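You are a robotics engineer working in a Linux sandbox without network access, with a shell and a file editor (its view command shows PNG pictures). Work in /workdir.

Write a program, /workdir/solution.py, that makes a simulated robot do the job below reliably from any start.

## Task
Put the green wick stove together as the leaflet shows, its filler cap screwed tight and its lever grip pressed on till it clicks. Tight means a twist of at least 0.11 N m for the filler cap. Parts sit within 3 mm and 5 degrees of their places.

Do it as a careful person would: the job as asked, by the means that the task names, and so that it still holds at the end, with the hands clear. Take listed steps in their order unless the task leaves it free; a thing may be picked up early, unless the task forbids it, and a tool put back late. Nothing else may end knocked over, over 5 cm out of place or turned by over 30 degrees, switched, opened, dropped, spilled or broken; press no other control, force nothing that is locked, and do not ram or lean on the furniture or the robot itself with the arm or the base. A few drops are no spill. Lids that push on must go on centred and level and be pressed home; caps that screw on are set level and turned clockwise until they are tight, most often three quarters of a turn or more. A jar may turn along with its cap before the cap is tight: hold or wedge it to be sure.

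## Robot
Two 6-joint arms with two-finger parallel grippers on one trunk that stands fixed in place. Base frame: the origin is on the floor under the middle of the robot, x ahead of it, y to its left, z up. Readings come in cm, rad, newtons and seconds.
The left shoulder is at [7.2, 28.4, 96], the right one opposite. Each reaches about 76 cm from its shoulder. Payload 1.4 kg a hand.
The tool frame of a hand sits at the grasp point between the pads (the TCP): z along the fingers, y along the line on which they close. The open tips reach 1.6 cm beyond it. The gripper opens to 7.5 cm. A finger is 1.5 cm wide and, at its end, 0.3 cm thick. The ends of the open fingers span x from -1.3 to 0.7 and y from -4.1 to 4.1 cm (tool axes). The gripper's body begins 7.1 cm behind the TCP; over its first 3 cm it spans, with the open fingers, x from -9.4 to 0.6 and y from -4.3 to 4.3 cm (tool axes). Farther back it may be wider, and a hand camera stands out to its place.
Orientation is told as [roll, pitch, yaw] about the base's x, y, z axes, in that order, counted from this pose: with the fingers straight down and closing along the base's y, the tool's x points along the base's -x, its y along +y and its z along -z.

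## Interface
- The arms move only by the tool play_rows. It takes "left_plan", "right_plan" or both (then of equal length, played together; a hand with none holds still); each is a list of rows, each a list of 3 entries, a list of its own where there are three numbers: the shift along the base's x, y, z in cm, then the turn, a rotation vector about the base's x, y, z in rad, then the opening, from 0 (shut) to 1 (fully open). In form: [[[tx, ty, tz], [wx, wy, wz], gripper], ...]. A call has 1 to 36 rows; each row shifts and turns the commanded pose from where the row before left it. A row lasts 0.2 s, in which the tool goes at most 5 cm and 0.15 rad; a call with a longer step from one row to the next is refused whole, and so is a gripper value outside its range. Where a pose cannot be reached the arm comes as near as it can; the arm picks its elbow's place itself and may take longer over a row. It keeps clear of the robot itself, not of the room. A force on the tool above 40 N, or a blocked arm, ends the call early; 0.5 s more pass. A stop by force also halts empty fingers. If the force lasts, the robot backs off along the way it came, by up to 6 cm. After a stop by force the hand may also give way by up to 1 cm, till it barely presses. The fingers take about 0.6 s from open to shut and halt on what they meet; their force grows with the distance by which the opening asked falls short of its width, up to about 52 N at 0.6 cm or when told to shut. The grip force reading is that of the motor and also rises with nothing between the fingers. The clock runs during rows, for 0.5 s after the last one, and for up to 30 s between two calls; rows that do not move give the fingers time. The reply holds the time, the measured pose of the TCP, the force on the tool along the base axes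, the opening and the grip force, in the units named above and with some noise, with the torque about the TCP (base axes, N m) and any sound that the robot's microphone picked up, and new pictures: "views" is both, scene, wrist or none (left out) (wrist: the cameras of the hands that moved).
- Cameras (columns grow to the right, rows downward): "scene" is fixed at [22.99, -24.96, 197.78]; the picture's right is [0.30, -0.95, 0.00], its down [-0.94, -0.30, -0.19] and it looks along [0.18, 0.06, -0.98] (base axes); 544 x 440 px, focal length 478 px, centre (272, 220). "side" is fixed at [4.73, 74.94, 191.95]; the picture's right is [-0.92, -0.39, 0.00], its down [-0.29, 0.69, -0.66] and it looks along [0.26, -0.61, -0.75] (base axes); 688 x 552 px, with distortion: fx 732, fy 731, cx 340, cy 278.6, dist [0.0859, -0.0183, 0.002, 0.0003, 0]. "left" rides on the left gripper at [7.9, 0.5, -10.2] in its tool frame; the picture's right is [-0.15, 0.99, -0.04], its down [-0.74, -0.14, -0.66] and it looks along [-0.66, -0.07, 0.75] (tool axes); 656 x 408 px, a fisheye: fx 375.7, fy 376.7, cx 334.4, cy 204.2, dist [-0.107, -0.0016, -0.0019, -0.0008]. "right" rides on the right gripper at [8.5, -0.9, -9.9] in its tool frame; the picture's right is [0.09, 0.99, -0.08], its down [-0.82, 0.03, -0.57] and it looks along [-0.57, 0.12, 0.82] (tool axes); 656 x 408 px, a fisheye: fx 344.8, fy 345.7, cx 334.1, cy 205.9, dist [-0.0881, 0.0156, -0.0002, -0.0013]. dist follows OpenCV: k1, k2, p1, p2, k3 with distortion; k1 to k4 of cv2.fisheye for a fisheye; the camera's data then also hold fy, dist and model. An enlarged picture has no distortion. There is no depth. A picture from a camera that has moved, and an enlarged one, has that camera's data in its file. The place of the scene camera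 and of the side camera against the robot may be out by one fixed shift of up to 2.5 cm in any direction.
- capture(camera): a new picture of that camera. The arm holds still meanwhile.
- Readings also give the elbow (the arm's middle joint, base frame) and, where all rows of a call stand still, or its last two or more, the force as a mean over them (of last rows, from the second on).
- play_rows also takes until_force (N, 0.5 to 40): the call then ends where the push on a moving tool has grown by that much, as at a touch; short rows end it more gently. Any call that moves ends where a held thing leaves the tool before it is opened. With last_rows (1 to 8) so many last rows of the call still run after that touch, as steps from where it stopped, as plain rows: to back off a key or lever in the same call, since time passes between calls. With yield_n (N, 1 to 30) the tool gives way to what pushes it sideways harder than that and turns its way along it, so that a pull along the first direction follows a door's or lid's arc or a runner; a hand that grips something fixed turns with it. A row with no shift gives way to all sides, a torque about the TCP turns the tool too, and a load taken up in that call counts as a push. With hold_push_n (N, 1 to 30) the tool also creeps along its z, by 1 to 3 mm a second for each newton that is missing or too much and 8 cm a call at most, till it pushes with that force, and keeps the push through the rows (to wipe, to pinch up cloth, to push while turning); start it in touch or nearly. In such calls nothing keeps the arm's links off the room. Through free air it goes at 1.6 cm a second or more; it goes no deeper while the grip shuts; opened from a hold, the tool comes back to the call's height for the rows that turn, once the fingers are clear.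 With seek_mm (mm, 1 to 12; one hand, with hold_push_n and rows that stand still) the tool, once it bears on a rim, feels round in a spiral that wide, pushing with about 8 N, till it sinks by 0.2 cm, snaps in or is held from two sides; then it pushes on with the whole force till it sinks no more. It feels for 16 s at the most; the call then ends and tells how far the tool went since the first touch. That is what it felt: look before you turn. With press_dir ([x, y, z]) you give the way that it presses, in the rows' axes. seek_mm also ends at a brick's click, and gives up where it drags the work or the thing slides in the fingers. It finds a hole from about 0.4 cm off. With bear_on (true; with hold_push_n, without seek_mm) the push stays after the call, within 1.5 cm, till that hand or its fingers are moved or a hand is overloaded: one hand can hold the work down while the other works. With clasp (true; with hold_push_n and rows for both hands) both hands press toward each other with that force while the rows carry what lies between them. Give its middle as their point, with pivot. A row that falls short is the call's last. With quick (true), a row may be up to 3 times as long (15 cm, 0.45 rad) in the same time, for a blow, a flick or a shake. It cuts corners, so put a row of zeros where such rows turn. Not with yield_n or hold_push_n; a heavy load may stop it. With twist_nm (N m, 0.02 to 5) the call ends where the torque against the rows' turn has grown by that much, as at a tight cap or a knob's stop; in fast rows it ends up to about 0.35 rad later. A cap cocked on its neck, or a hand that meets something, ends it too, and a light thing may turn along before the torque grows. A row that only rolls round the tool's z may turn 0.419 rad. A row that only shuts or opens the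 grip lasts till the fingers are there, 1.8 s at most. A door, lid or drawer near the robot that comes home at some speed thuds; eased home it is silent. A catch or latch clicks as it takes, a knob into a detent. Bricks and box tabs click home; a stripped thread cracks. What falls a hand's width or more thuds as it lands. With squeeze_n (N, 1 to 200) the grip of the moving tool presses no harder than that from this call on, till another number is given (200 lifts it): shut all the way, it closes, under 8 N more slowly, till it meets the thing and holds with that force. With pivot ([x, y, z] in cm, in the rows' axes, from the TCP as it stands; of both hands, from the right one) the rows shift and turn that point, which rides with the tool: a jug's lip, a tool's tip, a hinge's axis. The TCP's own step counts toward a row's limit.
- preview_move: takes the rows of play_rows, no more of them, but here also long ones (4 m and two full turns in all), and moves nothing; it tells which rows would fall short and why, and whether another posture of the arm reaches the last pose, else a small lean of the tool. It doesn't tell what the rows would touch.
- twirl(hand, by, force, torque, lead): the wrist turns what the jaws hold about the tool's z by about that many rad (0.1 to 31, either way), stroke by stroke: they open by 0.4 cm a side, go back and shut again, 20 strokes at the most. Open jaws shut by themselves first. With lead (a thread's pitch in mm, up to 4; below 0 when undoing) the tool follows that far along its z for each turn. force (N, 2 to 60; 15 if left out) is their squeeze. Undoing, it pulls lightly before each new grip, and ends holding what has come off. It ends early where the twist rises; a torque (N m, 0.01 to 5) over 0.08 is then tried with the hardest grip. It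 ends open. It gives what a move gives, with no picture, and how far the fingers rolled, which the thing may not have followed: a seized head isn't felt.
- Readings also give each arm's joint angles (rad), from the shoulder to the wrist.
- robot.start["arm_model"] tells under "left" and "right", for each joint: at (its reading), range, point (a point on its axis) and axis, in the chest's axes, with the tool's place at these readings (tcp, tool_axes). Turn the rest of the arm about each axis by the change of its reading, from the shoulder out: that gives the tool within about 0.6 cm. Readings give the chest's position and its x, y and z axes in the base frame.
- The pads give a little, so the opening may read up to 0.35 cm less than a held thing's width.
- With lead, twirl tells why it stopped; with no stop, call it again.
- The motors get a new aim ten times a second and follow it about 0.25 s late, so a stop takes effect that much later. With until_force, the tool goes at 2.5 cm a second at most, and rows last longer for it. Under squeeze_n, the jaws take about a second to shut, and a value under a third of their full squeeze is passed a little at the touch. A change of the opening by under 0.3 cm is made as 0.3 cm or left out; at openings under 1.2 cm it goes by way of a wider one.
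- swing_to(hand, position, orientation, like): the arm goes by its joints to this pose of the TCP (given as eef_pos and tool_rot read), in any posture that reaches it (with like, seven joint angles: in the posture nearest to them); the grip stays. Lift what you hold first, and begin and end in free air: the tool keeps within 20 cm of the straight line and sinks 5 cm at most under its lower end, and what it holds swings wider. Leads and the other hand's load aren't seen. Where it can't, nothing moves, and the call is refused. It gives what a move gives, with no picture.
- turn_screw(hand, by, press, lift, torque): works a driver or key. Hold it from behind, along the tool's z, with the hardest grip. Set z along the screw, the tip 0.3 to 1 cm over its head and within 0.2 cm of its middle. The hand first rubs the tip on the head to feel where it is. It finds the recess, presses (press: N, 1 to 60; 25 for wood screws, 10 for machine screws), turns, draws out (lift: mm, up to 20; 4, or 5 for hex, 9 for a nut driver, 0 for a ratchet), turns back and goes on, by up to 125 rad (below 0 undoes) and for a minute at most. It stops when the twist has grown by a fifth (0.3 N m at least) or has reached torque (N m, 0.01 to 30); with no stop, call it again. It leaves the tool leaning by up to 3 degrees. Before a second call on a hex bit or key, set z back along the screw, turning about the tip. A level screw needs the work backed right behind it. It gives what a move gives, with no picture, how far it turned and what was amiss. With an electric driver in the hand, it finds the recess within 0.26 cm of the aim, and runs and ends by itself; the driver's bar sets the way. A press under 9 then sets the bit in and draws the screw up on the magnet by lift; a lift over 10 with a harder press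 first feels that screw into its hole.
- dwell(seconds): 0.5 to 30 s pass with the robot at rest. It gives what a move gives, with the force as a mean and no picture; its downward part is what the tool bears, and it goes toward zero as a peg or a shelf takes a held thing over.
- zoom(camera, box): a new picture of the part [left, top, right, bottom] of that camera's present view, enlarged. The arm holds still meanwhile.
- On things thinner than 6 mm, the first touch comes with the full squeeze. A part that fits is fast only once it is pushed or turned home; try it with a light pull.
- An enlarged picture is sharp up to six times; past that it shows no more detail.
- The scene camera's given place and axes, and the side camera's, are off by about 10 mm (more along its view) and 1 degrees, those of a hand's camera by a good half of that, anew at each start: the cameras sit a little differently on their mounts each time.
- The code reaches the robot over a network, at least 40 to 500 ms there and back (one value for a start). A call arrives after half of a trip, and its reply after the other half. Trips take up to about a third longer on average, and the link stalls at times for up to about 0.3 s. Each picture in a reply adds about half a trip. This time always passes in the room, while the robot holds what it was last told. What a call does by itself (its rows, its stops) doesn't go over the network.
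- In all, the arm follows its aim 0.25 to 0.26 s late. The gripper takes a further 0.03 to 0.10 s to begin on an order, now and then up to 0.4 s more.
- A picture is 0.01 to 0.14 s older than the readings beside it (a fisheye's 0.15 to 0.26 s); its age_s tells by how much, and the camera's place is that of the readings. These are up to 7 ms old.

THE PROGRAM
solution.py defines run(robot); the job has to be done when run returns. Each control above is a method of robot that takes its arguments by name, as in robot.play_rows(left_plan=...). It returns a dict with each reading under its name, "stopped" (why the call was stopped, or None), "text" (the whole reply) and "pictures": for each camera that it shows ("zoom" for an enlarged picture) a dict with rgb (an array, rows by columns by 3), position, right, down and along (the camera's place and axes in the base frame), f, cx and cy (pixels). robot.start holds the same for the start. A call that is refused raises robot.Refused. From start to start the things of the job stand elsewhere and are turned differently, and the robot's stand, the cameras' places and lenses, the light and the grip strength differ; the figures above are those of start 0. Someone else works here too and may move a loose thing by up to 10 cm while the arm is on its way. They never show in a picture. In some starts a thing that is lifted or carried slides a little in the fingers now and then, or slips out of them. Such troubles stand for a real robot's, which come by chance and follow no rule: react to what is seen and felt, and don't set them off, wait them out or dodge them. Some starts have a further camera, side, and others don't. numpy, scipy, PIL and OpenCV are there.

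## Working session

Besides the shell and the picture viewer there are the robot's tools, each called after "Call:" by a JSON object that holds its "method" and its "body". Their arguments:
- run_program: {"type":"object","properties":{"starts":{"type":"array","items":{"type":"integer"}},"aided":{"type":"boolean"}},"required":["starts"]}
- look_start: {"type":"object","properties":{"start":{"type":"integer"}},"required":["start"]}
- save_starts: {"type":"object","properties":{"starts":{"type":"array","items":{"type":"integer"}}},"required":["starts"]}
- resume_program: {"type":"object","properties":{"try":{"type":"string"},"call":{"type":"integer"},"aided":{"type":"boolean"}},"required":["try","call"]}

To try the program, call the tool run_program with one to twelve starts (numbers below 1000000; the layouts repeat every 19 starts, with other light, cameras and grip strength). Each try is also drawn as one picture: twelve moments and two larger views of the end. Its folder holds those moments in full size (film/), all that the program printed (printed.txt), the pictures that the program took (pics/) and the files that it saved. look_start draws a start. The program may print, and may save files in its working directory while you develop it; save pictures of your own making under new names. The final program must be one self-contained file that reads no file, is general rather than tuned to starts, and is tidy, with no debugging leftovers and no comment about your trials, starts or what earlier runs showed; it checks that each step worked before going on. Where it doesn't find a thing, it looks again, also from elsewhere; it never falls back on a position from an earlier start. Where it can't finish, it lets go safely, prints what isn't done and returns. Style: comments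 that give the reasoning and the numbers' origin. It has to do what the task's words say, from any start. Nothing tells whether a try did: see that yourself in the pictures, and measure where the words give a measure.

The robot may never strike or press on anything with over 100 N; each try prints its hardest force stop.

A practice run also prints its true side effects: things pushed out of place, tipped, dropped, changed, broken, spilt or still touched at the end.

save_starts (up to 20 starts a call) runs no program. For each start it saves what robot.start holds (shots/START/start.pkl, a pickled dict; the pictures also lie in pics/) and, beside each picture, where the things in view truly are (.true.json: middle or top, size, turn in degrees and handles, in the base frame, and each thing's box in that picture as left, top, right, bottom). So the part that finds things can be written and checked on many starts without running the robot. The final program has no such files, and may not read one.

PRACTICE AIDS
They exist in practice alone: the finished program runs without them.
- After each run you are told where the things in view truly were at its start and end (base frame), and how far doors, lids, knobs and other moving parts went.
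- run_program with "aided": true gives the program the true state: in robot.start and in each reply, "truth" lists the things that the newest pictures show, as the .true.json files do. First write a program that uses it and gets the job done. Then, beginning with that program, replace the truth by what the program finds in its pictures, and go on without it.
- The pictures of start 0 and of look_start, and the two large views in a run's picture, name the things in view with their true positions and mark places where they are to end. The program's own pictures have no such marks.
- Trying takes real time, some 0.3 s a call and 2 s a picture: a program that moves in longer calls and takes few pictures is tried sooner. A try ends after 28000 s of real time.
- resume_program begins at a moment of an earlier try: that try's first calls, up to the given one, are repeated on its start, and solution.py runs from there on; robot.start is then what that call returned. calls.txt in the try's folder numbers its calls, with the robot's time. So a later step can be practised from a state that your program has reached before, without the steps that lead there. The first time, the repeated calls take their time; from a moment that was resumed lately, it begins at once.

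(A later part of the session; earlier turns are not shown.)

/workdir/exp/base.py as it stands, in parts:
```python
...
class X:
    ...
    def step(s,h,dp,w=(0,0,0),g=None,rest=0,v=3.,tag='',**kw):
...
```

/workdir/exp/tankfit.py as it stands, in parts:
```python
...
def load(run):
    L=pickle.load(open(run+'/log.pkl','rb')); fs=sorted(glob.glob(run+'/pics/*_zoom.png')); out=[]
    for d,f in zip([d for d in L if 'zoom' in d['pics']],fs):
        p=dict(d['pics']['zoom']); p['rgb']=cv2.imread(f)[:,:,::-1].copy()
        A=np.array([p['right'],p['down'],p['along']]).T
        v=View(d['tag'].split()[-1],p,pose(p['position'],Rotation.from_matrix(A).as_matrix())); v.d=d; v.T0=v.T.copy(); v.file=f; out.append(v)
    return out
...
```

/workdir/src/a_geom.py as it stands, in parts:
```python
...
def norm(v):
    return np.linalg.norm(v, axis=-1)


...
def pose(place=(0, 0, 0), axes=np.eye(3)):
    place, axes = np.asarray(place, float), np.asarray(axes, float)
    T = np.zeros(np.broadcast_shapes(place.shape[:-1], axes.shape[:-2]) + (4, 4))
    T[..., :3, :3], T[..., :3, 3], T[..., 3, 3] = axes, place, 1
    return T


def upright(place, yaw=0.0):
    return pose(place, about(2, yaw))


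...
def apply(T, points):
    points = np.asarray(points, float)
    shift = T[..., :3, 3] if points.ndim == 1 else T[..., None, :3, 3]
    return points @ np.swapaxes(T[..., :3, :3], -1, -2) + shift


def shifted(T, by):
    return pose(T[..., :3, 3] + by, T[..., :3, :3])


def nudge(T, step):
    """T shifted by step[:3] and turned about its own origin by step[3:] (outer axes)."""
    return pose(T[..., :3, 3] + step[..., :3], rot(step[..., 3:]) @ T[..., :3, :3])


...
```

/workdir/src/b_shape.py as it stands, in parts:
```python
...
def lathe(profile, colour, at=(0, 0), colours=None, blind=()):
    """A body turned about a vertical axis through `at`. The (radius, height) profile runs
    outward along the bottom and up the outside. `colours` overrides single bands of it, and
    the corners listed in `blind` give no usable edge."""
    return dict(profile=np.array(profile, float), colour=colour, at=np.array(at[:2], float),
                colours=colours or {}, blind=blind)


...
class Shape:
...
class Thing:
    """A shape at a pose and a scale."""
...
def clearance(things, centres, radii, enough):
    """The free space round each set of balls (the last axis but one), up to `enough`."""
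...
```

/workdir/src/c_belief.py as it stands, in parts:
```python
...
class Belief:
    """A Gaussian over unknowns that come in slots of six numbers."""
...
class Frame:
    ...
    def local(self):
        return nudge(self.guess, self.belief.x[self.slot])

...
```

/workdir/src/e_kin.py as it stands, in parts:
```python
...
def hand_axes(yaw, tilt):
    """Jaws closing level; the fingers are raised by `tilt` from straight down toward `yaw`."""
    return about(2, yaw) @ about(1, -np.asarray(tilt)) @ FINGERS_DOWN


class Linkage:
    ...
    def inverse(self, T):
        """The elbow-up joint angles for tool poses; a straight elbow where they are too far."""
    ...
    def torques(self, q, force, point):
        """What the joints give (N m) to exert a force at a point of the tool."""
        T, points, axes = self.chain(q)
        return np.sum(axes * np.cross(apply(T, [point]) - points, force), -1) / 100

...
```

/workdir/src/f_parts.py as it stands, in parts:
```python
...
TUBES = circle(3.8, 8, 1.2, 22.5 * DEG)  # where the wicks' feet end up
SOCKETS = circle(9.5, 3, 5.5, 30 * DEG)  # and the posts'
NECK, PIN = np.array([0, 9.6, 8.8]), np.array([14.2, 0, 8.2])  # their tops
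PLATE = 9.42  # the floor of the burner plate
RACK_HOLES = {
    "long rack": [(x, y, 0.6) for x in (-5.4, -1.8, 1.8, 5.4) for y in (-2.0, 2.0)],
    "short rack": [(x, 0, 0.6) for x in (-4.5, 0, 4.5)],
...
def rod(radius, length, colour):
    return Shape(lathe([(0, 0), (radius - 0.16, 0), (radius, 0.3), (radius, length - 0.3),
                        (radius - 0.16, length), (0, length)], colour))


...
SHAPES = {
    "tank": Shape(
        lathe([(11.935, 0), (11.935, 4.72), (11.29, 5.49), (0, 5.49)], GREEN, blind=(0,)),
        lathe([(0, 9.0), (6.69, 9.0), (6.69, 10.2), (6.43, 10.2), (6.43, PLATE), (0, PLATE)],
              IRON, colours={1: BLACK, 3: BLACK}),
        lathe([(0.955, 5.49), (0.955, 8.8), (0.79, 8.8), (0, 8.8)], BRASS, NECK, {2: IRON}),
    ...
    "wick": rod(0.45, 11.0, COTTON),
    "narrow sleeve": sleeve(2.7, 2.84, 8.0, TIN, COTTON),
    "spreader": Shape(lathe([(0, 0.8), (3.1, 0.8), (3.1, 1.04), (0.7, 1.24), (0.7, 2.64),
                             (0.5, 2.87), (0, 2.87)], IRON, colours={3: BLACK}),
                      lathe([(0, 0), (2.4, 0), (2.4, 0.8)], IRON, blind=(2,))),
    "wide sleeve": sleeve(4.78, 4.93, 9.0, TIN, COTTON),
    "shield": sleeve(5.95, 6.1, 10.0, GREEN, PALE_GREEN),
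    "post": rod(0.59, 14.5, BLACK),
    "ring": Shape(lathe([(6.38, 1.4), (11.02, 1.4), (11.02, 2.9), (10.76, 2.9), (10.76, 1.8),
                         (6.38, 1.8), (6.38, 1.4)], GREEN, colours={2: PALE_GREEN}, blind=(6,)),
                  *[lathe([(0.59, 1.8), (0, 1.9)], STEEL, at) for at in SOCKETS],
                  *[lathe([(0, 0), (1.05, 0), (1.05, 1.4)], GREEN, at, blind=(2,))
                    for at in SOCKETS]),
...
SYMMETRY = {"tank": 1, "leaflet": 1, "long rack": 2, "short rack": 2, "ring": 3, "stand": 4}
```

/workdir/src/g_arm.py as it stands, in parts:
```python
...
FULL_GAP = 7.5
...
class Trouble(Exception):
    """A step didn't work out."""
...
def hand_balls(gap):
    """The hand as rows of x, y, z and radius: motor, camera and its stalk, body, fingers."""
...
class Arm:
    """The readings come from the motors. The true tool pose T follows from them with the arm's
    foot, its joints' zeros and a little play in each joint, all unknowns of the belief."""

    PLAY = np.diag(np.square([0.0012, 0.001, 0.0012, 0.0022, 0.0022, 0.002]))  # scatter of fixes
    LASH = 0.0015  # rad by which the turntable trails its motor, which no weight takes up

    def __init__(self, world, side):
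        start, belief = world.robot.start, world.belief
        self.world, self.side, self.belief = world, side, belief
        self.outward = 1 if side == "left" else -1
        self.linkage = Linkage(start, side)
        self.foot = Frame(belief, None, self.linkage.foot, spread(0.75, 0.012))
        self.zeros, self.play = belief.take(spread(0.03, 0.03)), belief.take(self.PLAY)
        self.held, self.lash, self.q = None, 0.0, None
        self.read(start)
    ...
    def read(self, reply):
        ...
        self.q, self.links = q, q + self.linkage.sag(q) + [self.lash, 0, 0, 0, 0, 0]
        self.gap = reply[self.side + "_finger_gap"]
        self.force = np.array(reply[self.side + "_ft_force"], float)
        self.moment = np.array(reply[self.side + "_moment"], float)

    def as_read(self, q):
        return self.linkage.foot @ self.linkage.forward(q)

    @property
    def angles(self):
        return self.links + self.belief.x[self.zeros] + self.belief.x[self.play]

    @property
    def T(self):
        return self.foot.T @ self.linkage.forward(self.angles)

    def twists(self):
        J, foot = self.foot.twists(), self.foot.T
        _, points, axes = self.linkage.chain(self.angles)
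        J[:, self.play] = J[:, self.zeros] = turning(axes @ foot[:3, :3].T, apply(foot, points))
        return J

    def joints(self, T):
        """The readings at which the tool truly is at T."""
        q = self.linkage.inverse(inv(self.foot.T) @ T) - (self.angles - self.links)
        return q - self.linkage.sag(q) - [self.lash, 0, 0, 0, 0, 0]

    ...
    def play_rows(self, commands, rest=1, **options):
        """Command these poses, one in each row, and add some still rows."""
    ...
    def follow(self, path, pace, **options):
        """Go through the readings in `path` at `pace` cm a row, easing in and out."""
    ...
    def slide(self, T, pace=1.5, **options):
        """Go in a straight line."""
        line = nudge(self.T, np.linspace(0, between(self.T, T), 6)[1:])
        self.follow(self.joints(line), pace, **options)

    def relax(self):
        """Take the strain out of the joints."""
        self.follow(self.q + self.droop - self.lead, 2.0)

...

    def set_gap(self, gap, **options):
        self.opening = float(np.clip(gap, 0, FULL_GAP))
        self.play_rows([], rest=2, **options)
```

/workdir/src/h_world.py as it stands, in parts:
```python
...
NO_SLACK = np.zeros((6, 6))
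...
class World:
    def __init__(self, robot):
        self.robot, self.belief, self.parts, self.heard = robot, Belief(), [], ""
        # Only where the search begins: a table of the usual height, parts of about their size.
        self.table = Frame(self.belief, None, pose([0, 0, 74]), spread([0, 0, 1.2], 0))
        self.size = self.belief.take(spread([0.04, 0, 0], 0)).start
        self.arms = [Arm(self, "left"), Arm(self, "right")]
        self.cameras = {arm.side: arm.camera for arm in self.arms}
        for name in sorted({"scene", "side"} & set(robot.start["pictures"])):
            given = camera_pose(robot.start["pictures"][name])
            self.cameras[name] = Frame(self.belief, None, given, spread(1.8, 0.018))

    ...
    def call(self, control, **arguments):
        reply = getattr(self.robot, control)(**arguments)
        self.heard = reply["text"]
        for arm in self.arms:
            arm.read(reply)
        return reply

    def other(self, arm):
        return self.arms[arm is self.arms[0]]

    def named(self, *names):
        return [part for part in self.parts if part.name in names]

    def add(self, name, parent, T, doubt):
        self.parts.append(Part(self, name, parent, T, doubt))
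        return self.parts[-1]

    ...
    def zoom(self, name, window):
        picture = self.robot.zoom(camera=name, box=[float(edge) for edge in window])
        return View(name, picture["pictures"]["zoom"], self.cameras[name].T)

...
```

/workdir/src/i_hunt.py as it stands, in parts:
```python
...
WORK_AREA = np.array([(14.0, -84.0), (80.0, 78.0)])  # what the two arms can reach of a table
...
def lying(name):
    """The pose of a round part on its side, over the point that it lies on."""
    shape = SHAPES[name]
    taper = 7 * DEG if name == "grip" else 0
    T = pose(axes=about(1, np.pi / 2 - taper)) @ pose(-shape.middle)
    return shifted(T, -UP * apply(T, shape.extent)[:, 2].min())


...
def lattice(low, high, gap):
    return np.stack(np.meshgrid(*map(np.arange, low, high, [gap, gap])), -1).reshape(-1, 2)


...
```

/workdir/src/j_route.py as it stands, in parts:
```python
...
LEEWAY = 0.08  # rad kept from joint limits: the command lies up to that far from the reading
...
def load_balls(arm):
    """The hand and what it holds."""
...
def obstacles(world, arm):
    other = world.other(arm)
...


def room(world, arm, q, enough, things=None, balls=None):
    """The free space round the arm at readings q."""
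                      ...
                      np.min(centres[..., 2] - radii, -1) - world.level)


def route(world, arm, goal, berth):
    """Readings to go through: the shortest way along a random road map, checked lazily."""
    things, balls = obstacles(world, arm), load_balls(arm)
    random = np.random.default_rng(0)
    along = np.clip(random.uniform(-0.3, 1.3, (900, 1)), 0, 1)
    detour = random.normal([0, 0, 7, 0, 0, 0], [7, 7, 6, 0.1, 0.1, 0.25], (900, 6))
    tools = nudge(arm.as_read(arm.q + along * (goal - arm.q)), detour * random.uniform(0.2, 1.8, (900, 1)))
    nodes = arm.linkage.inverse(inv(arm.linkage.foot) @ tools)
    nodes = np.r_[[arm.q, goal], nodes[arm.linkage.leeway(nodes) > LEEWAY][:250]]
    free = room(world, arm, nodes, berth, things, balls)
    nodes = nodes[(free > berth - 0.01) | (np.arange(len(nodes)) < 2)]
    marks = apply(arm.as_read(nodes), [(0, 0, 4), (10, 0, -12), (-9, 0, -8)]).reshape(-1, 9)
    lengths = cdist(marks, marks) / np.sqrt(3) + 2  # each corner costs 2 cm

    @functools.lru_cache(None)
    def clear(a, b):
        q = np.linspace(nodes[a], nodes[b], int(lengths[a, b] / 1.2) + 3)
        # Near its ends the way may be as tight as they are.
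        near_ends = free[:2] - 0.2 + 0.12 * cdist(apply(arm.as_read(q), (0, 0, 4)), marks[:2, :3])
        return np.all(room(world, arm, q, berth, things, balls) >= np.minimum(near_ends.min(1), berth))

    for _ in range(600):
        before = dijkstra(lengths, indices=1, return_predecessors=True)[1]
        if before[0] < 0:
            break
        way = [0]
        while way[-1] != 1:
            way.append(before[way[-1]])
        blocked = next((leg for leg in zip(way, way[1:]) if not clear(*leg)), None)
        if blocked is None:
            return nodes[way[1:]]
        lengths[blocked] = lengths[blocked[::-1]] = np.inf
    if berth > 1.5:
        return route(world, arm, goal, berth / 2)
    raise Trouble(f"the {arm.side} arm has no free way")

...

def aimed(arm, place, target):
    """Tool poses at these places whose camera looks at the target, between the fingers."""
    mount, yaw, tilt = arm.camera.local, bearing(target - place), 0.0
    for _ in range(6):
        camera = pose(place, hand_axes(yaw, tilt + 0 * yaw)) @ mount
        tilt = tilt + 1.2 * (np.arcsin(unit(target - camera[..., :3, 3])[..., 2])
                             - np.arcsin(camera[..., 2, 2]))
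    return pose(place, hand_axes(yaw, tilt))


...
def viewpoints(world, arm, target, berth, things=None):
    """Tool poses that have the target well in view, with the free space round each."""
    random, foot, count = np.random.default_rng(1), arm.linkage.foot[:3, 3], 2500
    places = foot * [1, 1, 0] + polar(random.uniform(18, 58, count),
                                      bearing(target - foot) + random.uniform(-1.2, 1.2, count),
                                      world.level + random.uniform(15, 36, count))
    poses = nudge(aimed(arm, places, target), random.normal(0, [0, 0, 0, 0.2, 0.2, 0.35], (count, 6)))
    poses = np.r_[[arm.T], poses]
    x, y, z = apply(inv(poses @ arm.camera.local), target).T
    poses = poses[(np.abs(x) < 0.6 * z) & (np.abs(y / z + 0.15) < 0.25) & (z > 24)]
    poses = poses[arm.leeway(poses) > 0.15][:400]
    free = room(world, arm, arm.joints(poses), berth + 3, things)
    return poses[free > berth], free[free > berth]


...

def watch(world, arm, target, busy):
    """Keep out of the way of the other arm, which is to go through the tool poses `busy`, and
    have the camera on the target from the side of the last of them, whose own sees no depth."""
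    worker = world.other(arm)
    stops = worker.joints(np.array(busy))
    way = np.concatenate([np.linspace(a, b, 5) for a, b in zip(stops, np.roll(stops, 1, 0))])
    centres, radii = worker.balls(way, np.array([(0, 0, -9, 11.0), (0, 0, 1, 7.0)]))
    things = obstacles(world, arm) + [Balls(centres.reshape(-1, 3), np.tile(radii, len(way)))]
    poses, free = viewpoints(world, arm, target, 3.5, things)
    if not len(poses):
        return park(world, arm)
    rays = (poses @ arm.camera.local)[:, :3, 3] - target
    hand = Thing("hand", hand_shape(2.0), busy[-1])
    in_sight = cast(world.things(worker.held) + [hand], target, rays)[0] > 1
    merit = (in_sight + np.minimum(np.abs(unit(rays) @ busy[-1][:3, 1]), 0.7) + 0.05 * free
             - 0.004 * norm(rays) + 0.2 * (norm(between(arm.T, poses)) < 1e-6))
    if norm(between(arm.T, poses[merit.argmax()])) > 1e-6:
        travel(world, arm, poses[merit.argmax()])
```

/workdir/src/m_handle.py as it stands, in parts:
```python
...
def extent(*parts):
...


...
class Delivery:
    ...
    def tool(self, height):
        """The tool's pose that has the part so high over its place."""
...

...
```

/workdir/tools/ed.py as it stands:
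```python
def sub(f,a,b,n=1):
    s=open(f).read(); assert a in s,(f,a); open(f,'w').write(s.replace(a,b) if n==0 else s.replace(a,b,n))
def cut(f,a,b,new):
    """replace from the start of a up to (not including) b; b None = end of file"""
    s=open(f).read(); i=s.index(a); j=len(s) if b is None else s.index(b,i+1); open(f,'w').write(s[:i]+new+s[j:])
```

```bash
cd /workdir && cp -r src old/src_ctx3 && python - <<'E'
import sys; sys.path.insert(0,'tools')
from ed import *
f='src/g_arm.py'
sub(f,'''    LASH = 0.0015  # rad by which the turntable trails its motor, which no weight takes up
''','''    LASH = 0.0015  # rad by which the turntable trails its motor, which no weight takes up
    STIFFNESS = np.array([80, 80, 80, 10, 10, 10])  # N m per rad: force read against joint lag
''')
sub(f,'''    def relax(self):''','''    def bear(self, T, force, point, **options):
        """Go to T and press with a force at that point of the tool. Each joint is commanded just
        as far beyond as its spring needs, so that the soft wrist doesn't fold under the load."""
        lead = self.droop + self.linkage.torques(self.q, force, point) / self.STIFFNESS
        self.follow(self.joints(T) + lead - self.lead, 3.0, **options)

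    def relax(self):''')
sub(f,'''    def set_gap(self, gap, **options):
        self.opening = float(np.clip(gap, 0, FULL_GAP))
        self.play_rows([], rest=2, **options)''','''    def set_gap(self, gap):
        self.opening = gap
        self.play_rows([], rest=2)''')

f='src/h_world.py'
sub(f,'''        self.robot, self.belief, self.parts, self.heard = robot, Belief(), [], ""
''','''        self.robot, self.belief, self.random = robot, Belief(), np.random.default_rng(0)
        self.parts, self.missing, self.sounds = [], [], []
''')
sub(f,'''        reply = getattr(self.robot, control)(**arguments)
        self.heard = reply["text"]
        for arm in self.arms:
            arm.read(reply)
        return reply
''','''        try:
            reply = getattr(self.robot, control)(**arguments)
        except self.robot.Refused as refusal:
            raise Trouble(str(refusal)) from refusal
        self.sounds += [line for line in reply["text"].splitlines() if "heard" in line]
        for arm in self.arms if control != "zoom" else ():
            arm.read(reply)
        return reply
''')
sub(f,'''self.robot.zoom(camera=name,''','''self.call("zoom", camera=name,''')
sub(f,'''    def add(self, name, parent, T, doubt):''','''    def on(self, frame):
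        return [part for part in self.parts if part.frame.parent is frame]

    def owner(self, frame):
        return next((part for part in self.parts if part.frame is frame), None)

    def lose(self, part):
        """Note that a part isn't where it was believed to be, and break off the step."""
        part.frame.put(self.table, part.T, NO_SLACK)
        self.parts.remove(part)
        self.missing.append(part)
        raise Trouble(f"the {part.name} isn't where it was")

    def add(self, name, parent, T, doubt):''')
sub(f,'''    @property
    def level(self):''','''    @property
    def tank(self):
        return self.named("tank")[0]

    @property
    def level(self):''')

f='src/j_route.py'
cut(f,'def route(world','    for _ in range(600):','''def route(world, arm, goal, berth):
    """Readings to go through: the shortest way along a random road map, checked lazily."""
    things, balls, random = obstacles(world, arm), load_balls(arm), world.random
    ends = np.array([arm.q, goal])
    tight = room(world, arm, ends, berth, things, balls)

    def roomy(q):
        """Near the ends, and straight above them, the way may be as tight as they are."""
        tips = (apply(arm.as_read(angles), (0, 0, 4)) * [1, 1, 0.15] for angles in (q, ends))
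        need = np.min(tight - 0.25 + 0.12 * cdist(*tips), 1)
        return room(world, arm, q, berth, things, balls) >= np.minimum(need, berth)

    along = np.clip(random.uniform(-0.3, 1.3, (900, 1)), 0, 1)
    aside = random.normal([0, 0, 7, 0, 0, 0], [7, 7, 6, 0.1, 0.1, 0.25], (900, 6))
    tools = nudge(arm.as_read(arm.q + along * (goal - arm.q)),
                  aside * random.uniform(0.2, 1.8, (900, 1)))
    above = shifted(arm.as_read(ends)[:, None], np.arange(3, 28, 3)[:, None] * UP)
    nodes = arm.linkage.inverse(inv(arm.linkage.foot) @ np.r_[above.reshape(-1, 4, 4), tools])
    nodes = nodes[arm.linkage.leeway(nodes) > LEEWAY][:280]
    nodes = np.r_[ends, nodes[roomy(nodes)]]
    marks = apply(arm.as_read(nodes), [(0, 0, 4), (10, 0, -12), (-9, 0, -8)]).reshape(-1, 9)
    lengths = cdist(marks, marks) / np.sqrt(3) + 2  # each corner costs 2 cm

    @functools.lru_cache(None)
    def clear(a, b):
        return roomy(np.linspace(nodes[a], nodes[b], int(lengths[a, b] / 1.2) + 3)).all()

''')
sub(f,'''def aimed(arm''','''def back_off(world, arm):
    """Straight up, until the hand and what it holds are clear of everything."""
    poses = shifted(arm.T, np.arange(14)[:, None] * UP)
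    poses = poses[np.minimum.accumulate(arm.leeway(poses)) >= min(arm.leeway(arm.T), 0.02) - 0.01]
    arm.slide(poses[room(world, arm, arm.joints(poses), 1.5).argmax()])


def aimed(arm''')
sub(f,'''    random, foot, count = np.random.default_rng(1), arm.linkage.foot[:3, 3], 2500''','''    random, foot, count = world.random, arm.linkage.foot[:3, 3], 2500''')
sub(f,'''def watch(world, arm, target, busy):
    """Keep out of the way of the other arm, which is to go through the tool poses `busy`, and
    have the camera on the target from the side of the last of them, whose own sees no depth."""''','''def watch(world, arm, target, busy, load):
    """Keep out of the way of the other arm, which is to take a load (a ball on its tool) through
    the poses `busy`. Have the camera on the target from its side, as its own sees no depth."""''')
sub(f,'''(0, 0, 1, 7.0)]))''','''(0, 0, 1, 7.0), load]))''')

f='src/f_parts.py'
sub(f,'''    "ring": Shape(lathe([(6.38, 1.4), (11.02, 1.4), (11.02, 2.9), (10.76, 2.9), (10.76, 1.8),
                         (6.38, 1.8), (6.38, 1.4)], GREEN, colours={2: PALE_GREEN}, blind=(6,)),''','''    "ring": Shape(lathe([(6.38, 1.55), (11.02, 1.55), (11.02, 2.9), (10.76, 2.9), (10.76, 1.8),
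                         (6.38, 1.8), (6.38, 1.55)], GREEN, colours={2: PALE_GREEN}, blind=(6,)),''')
sub(f,'''[(0, 0), (1.05, 0), (1.05, 1.4)], GREEN''','''[(0, 0), (1.0, 0), (1.0, 1.55)], STEEL''')
E
cat > src/l_plan.py <<'E'
from k_survey import *

# ---------------------------------------------------------------------------
# Choosing the arm and the grasp
# ---------------------------------------------------------------------------

PINCH = np.array([0, 0, 0.8])  # on the tool: half way from its centre point to the fingertips
# For a hand heading along the part's x: where it may pinch, the width there, and the free space
# that each open finger gets. The hand may come from any heading, so sleeves are taken by their
# wall and rings by their band at the side, where the fingers lie along it.
PINCHES = {
    "grip": ([(0, 0, 1.7)], 2.1, 0.8),
    "cap": ([(0, 0, 1.25)], 3.2, 0.85),
    "wick": ([(0, 0, 10.1)], 0.9, 0.65),
    "narrow sleeve": ([(0, 0, 6.0)], 5.7, 0.9),
    "spreader": ([(0, 0, 2.3)], 1.4, 0.8),
    "wide sleeve": ([(0, -4.78, 7.8), (0, 4.78, 7.8)], 0.3, 0.63),
    "shield": ([(0, -6.0, 9.25), (0, 6.0, 9.25)], 0.3, 0.53),
    "post": ([(0, 0, 12.9), (0, 0, 13.7)], 1.18, 0.65),
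    "ring": ([(0, -8.65, 1.9), (0, 8.65, 1.9)], 4.64, 0.9),
    "stand": ([(0, -7.5, 1.15), (0, 7.5, 1.15)], 1.1, 0.7),
}
SPARE_ON_SEAT = {"shield": 0.18, "cap": 0.45}  # the wide sleeve and the burner plate are close by
# How far a part rises from its seat till it is free of it.
SEAT_DEPTH = {"grip": 1.3, "cap": 1.03, "wick": 9.0, "narrow sleeve": 2.8, "spreader": 0.8,
              "wide sleeve": 10.1, "shield": 10.1, "post": 3.0, "ring": 1.55, "stand": 1.1}
YAWS, TILTS = np.arange(48) * 7.5 * DEG, np.arange(-18, 19) * 7.5 * DEG
AS_HELD = (-1, 0, 0)  # where `grasps` lists the one that a part is in
GOOD = 0.5  # a quality above which no detour is worth looking for


@functools.lru_cache(None)
def pinch_poses(name, scale):
    """Tool poses in a part's frame, by pinch, tilt and heading, and which of them have the hand
    clear of the rest of the part."""
    points, width, spare = PINCHES[name]
    ahead = pose(scale * np.array(points)[:, None, None], hand_axes(0.0, TILTS[:, None]))
    tools = upright((0, 0, 0), YAWS) @ ahead @ pose(-PINCH)
    balls, part = hand_balls(width + 2 * spare), Thing(name, SHAPES[name], np.eye(4), scale)
    return tools, clearance([part], apply(tools, balls[:, :3]), balls[:, 3], 0.3) > 0.1


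def grasps(part):
    """Those poses, and for a part in a hand one more pinch: the true one."""
    tools, usable = pinch_poses(part.name, round(part.scale * 200) / 200)
    if isinstance(part.frame.parent, Arm):
        tools = np.r_[tools, 0 * tools[:1] + upright((0, 0, 0), YAWS) @ inv(part.frame.local)]
        usable = np.r_[usable, np.zeros_like(usable[:1])]
        usable[AS_HELD[:2]] = True
    return tools, usable


def quality(world, arm, part, T, rise, gap):
    """How well each grasp of a part at T serves, with a straight way `rise` cm up from it:
    about 1 with ample joint leeway and room round the hand, 0 if it can't be done."""
    (tools, usable), balls = grasps(part), hand_balls(gap)
    tools, result, pinch = T @ tools, np.zeros(usable.shape), np.indices(usable.shape)[0]
    taken = pinch == len(PINCHES[part.name][0])  # its errors are known, so it needs less margin
    use = np.flatnonzero(usable & (taken | (np.abs(tools[..., 2, 1]) < 0.2)))
    tools, pinch, taken = tools.reshape(-1, 4, 4)[use], pinch.flat[use], taken.flat[use]
    leeway = np.minimum(arm.leeway(tools), arm.leeway(shifted(tools, rise * UP))) + 0.04 * taken
    heights = tools[:, 2, :3] @ balls[:, :3].T + tools[:, 2, 3:] - balls[:, 3] - world.level
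    # A pinch may be up to 0.6 cm shallower, so as to keep the tips off the table.
    body, tips = heights[:, balls[:, 2] < -3].min(1), heights.min(1) + 0.6
    keep = (leeway > LEEWAY) & (body > 0.8 - 0.4 * taken) & (tips > 0)
    if not keep.any():
        return result
    tools = tools[keep]
    rising = apply(tools, balls[:, :3]) + np.multiply.outer([0, 2, 4.5], UP)[:, None, None]
    free = clearance(world.things(part), rising, balls[:, 3], 1.0).min(0) + 0.25 * taken[keep]
    scores = np.clip([leeway[keep] / 0.3, free / 0.5, body[keep] / 2], 0, 2)
    # Among those that serve, an upright hand with level jaws at the first pinch is the best.
    awkward = (0.1 * np.arccos(np.clip(-tools[:, 2, 2], -1, 1)) + np.abs(tools[:, 2, 1]).clip(0, 0.2)
               + 0.04 * pinch[keep])
    result.flat[use[keep]] = ((free > 0.05) * np.minimum(scores.min(0), tips[keep] / 0.6).clip(0, 1)
                              * (0.8 + 0.05 * scores.sum(0) - awkward))
    return result


def seats(world, name):
    """Where parts of that name belong, in the tank's frame."""
    ring = SOCKETS[0, 2] + 14.5 - SEAT_DEPTH["ring"]
    heights = {"spreader": PLATE + 8.0 - SEAT_DEPTH["spreader"], "ring": ring, "stand": ring + 1.8}
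    places = {"grip": [PIN - SEAT_DEPTH["grip"] * UP], "cap": [NECK - SEAT_DEPTH["cap"] * UP],
              "wick": TUBES, "post": SOCKETS}
    return pose(np.array(places.get(name, [heights.get(name, PLATE) * UP])) * world.scale)


class Place:
    """A pose of a part on a base frame, and how well each arm grasps it there, or `drop` cm over
    it. `depth` is how far the part has to rise to be free."""

    def __init__(self, world, part, base, local, drop=0.0):
        self.part, self.base, self.local, self.drop = part, base, local, drop
        self.is_seat = base is world.tank.frame
        self.depth = part.scale * (SEAT_DEPTH[part.name] if self.is_seat else
                                   HOLE_DEPTH if world.owner(base) else 0.5)
        _, width, spare = PINCHES[part.name]
        spare = SPARE_ON_SEAT.get(part.name, spare) if self.is_seat else spare
        self.gap = round(min(width * part.scale + 2 * spare, FULL_GAP), 1)
        self.grasps = grasps(part)[0]
        self.free = self.each = np.array([
            quality(world, arm, part, shifted(self.T, drop * UP), self.depth - drop + 2.5, self.gap)
            for arm in world.arms])
        if self.is_seat and part.name == "cap":  # the longer the clockwise stroke, the better
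            ahead = [np.roll(self.free, steps, -1) for steps in range(12)]
            self.each = np.minimum.accumulate(ahead).mean(0)
        # Grasps that the part's symmetry makes the same count as the best of them.
        repeats = SYMMETRY.get(part.name, len(YAWS))
        self.serves = self.each.reshape(*self.each.shape[:-1], repeats, -1).max(-2)
        if base in world.arms:
            self.serves[:] = 0
            self.serves[(world.arms.index(base), *AS_HELD)] = 1

    @property
    def T(self):
        return self.base.T @ self.local

    def heading(self, index):
        """The best of the headings that count as one in `serves`."""
        same = np.arange(index[3], len(YAWS), self.serves.shape[-1])
        return same[self.each[index[:3]][same].argmax()]

    def grasp(self, index):
        return self.grasps[index[1], index[2], self.heading(index)]


class Move:
    """Carrying a part from one place to another; `worth` says how good each grasp is there."""

    def __init__(self, world, source, target, worth, discount=1.0):
        both = np.minimum(source.serves, worth) * (1 + 0.05 * (source.serves + worth))
        # After a mishap, don't insist on the very same grasp.
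        both *= 1 - 0.1 * min(world.mishaps, 4) * world.random.random(both.shape)
        self.index = np.unravel_index(both.argmax(), both.shape)
        self.value, self.arm = discount * both[self.index], world.arms[self.index[0]]
        self.part, self.source, self.target = source.part, source, target


def present_place(world, part):
    return Place(world, part, part.frame.parent, part.frame.local)


def free_spots(world, part, count):
    """Roomy spots on the table. It surely reaches as far as the things that stood on it."""
    spots = np.insert(lattice(*WORK_AREA, 1.5), 2, world.level, 1)
    spots = spots[np.max(spots[:, :2] @ world.top[:, :2].T + world.top[:, 2], 1) < -3]
    column = spots[:, None] + np.multiply.outer([1, 4, 7, 10], UP)
    free = clearance(world.things(part), column, 0.0, part.radius + 6) - part.radius
    for thing in world.named("tank", "ring", "stand", "shield", "wide sleeve"):  # nor inside these
        if thing is not part:
            free[norm(spots - thing.T[:3, 3]) < norm(thing.shape.extent[0, :2])] = 0
    spots, free, chosen = spots[free > 1], free[free > 1], []
    apart = 30 - 0.5 * norm(spots[:, :2] - [35, 0])  # first where both arms reach well
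    for _ in range(min(count, len(spots))):
        chosen.append(spots[np.argmax(np.minimum(apart, 14) + free - 0.15 * spots[:, 0])])
        apart = np.minimum(apart if len(chosen) > 1 else np.inf, norm(spots - chosen[-1]))
    return chosen


def stopovers(world, part):
    """Places at which a part can be let go and taken anew. Rods stand only in a rack."""
    if part.name in RODS:
        for rack in world.named(*RACK_HOLES):
            for hole in np.array(RACK_HOLES[rack.name]) * part.scale:
                rivals = [rod for rod in world.on(rack.frame) if rod is not part]
                if (part.name, rack.name) != ("post", "long rack") and all(
                        norm(rod.frame.local[:2, 3] - hole[:2]) > 1.5 for rod in rivals):
                    yield Place(world, part, rack.frame, pose(hole))
    rests = [np.eye(4)] * (part.name not in RODS)
    rests += [lying(part.name)] * int(part.name in ROLLERS and part.T[2, 2] < 0.7)
    for place, rest in itertools.product(free_spots(world, part, 12), rests):
        count = 1 + 3 * (part.name in SYMMETRY) if rest[2, 2] > 0.9 else 12
        for yaw in np.arange(count) * 2 * np.pi / SYMMETRY.get(part.name, 1) / count:
            T = upright(place, yaw) @ pose(rest[:3, 3] * part.scale, rest[:3, :3])
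            yield Place(world, part, world.table, inv(world.table.T) @ T)


def detour(world, source, targets):
    """The first of up to four moves that bring a part to a target by way of stopovers."""
    stops, moves = list(stopovers(world, source.part)), []
    worth = np.max([target.serves for target in targets], 0)
    for discount in (0.6, 0.4, 0.27) if stops else ():
        worths = [np.minimum(stop.serves, np.minimum(stop.serves, worth).max()) for stop in stops]
        moves += [Move(world, source, *pair, discount) for pair in zip(stops, worths)]
        worth = np.max(worths, 0)
    return moves


def clearing(world, source):
    """Moves that set a loose part aside which keeps the hands from the source."""
    part = source.part
    for other in world.on(world.table):
        near = norm(other.middle - part.middle) < other.radius + part.radius + 12
        if other is part or other.name not in PINCHES or not near:
            continue
        world.parts.remove(other)
        freed = present_place(world, part).serves.max()
        world.parts.append(other)
        if freed > source.serves.max() + 0.3:
            start = present_place(world, other)
            yield from (Move(world, start, stop, stop.serves, 0.25 * freed)
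                        for stop in stopovers(world, other)
                        if norm(stop.T[:3, 3] - part.middle) > other.radius + 15)


def best_move(moves, part):
    move = max(moves, key=lambda move: move.value, default=None)
    if move is None or move.value <= 0:
        raise Trouble(f"no hand can get the {part.name} to a place")
    return move


def next_move(world, parts, seat):
    """The best way to get one of these like parts to the seat, or nearer to it."""
    # A socket far behind the shield may only be reached by letting the post fall the last cm.
    targets = [Place(world, parts[0], world.tank.frame, seat, drop)
               for drop in ((0.0, 1.0) if parts[0].name == "post" else (0.0,))]
    sources, moves = [], []
    for part in parts:
        sources.append(present_place(world, part))
        moves += [Move(world, sources[-1], target, target.serves, 1 - 0.6 * target.drop)
                  for target in targets]
        if max(move.value for move in moves) > 0.95:
            break
    if max(move.value for move in moves) < GOOD:
        source = max(sources, key=lambda source: source.serves.max())
        moves += detour(world, source, targets)
        moves += clearing(world, source) if source.serves.max() < GOOD else []
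    return best_move(moves, parts[0])
E
python - <<'E'
import sys; sys.path.insert(0,'tools')
from ed import *
sub('src/f_parts.py','''RACK_HOLES = {''','''HOLE_DEPTH = 3.9
RACK_HOLES = {''')
open('src/f_parts.py','a').write('''RODS = ("wick", "post")
ROLLERS = (*RODS, "grip", "cap", "narrow sleeve", "wide sleeve", "shield")  # can lie on their side
''')
sub('src/h_world.py','''        self.parts, self.missing, self.sounds = [], [], []
''','''        self.parts, self.missing, self.sounds = [], [], []
        self.mishaps = 0  # since the last part went into its place
        self.top = None  # the edges of the area in which there surely is table
''')
E
```

```text
(no output)
```

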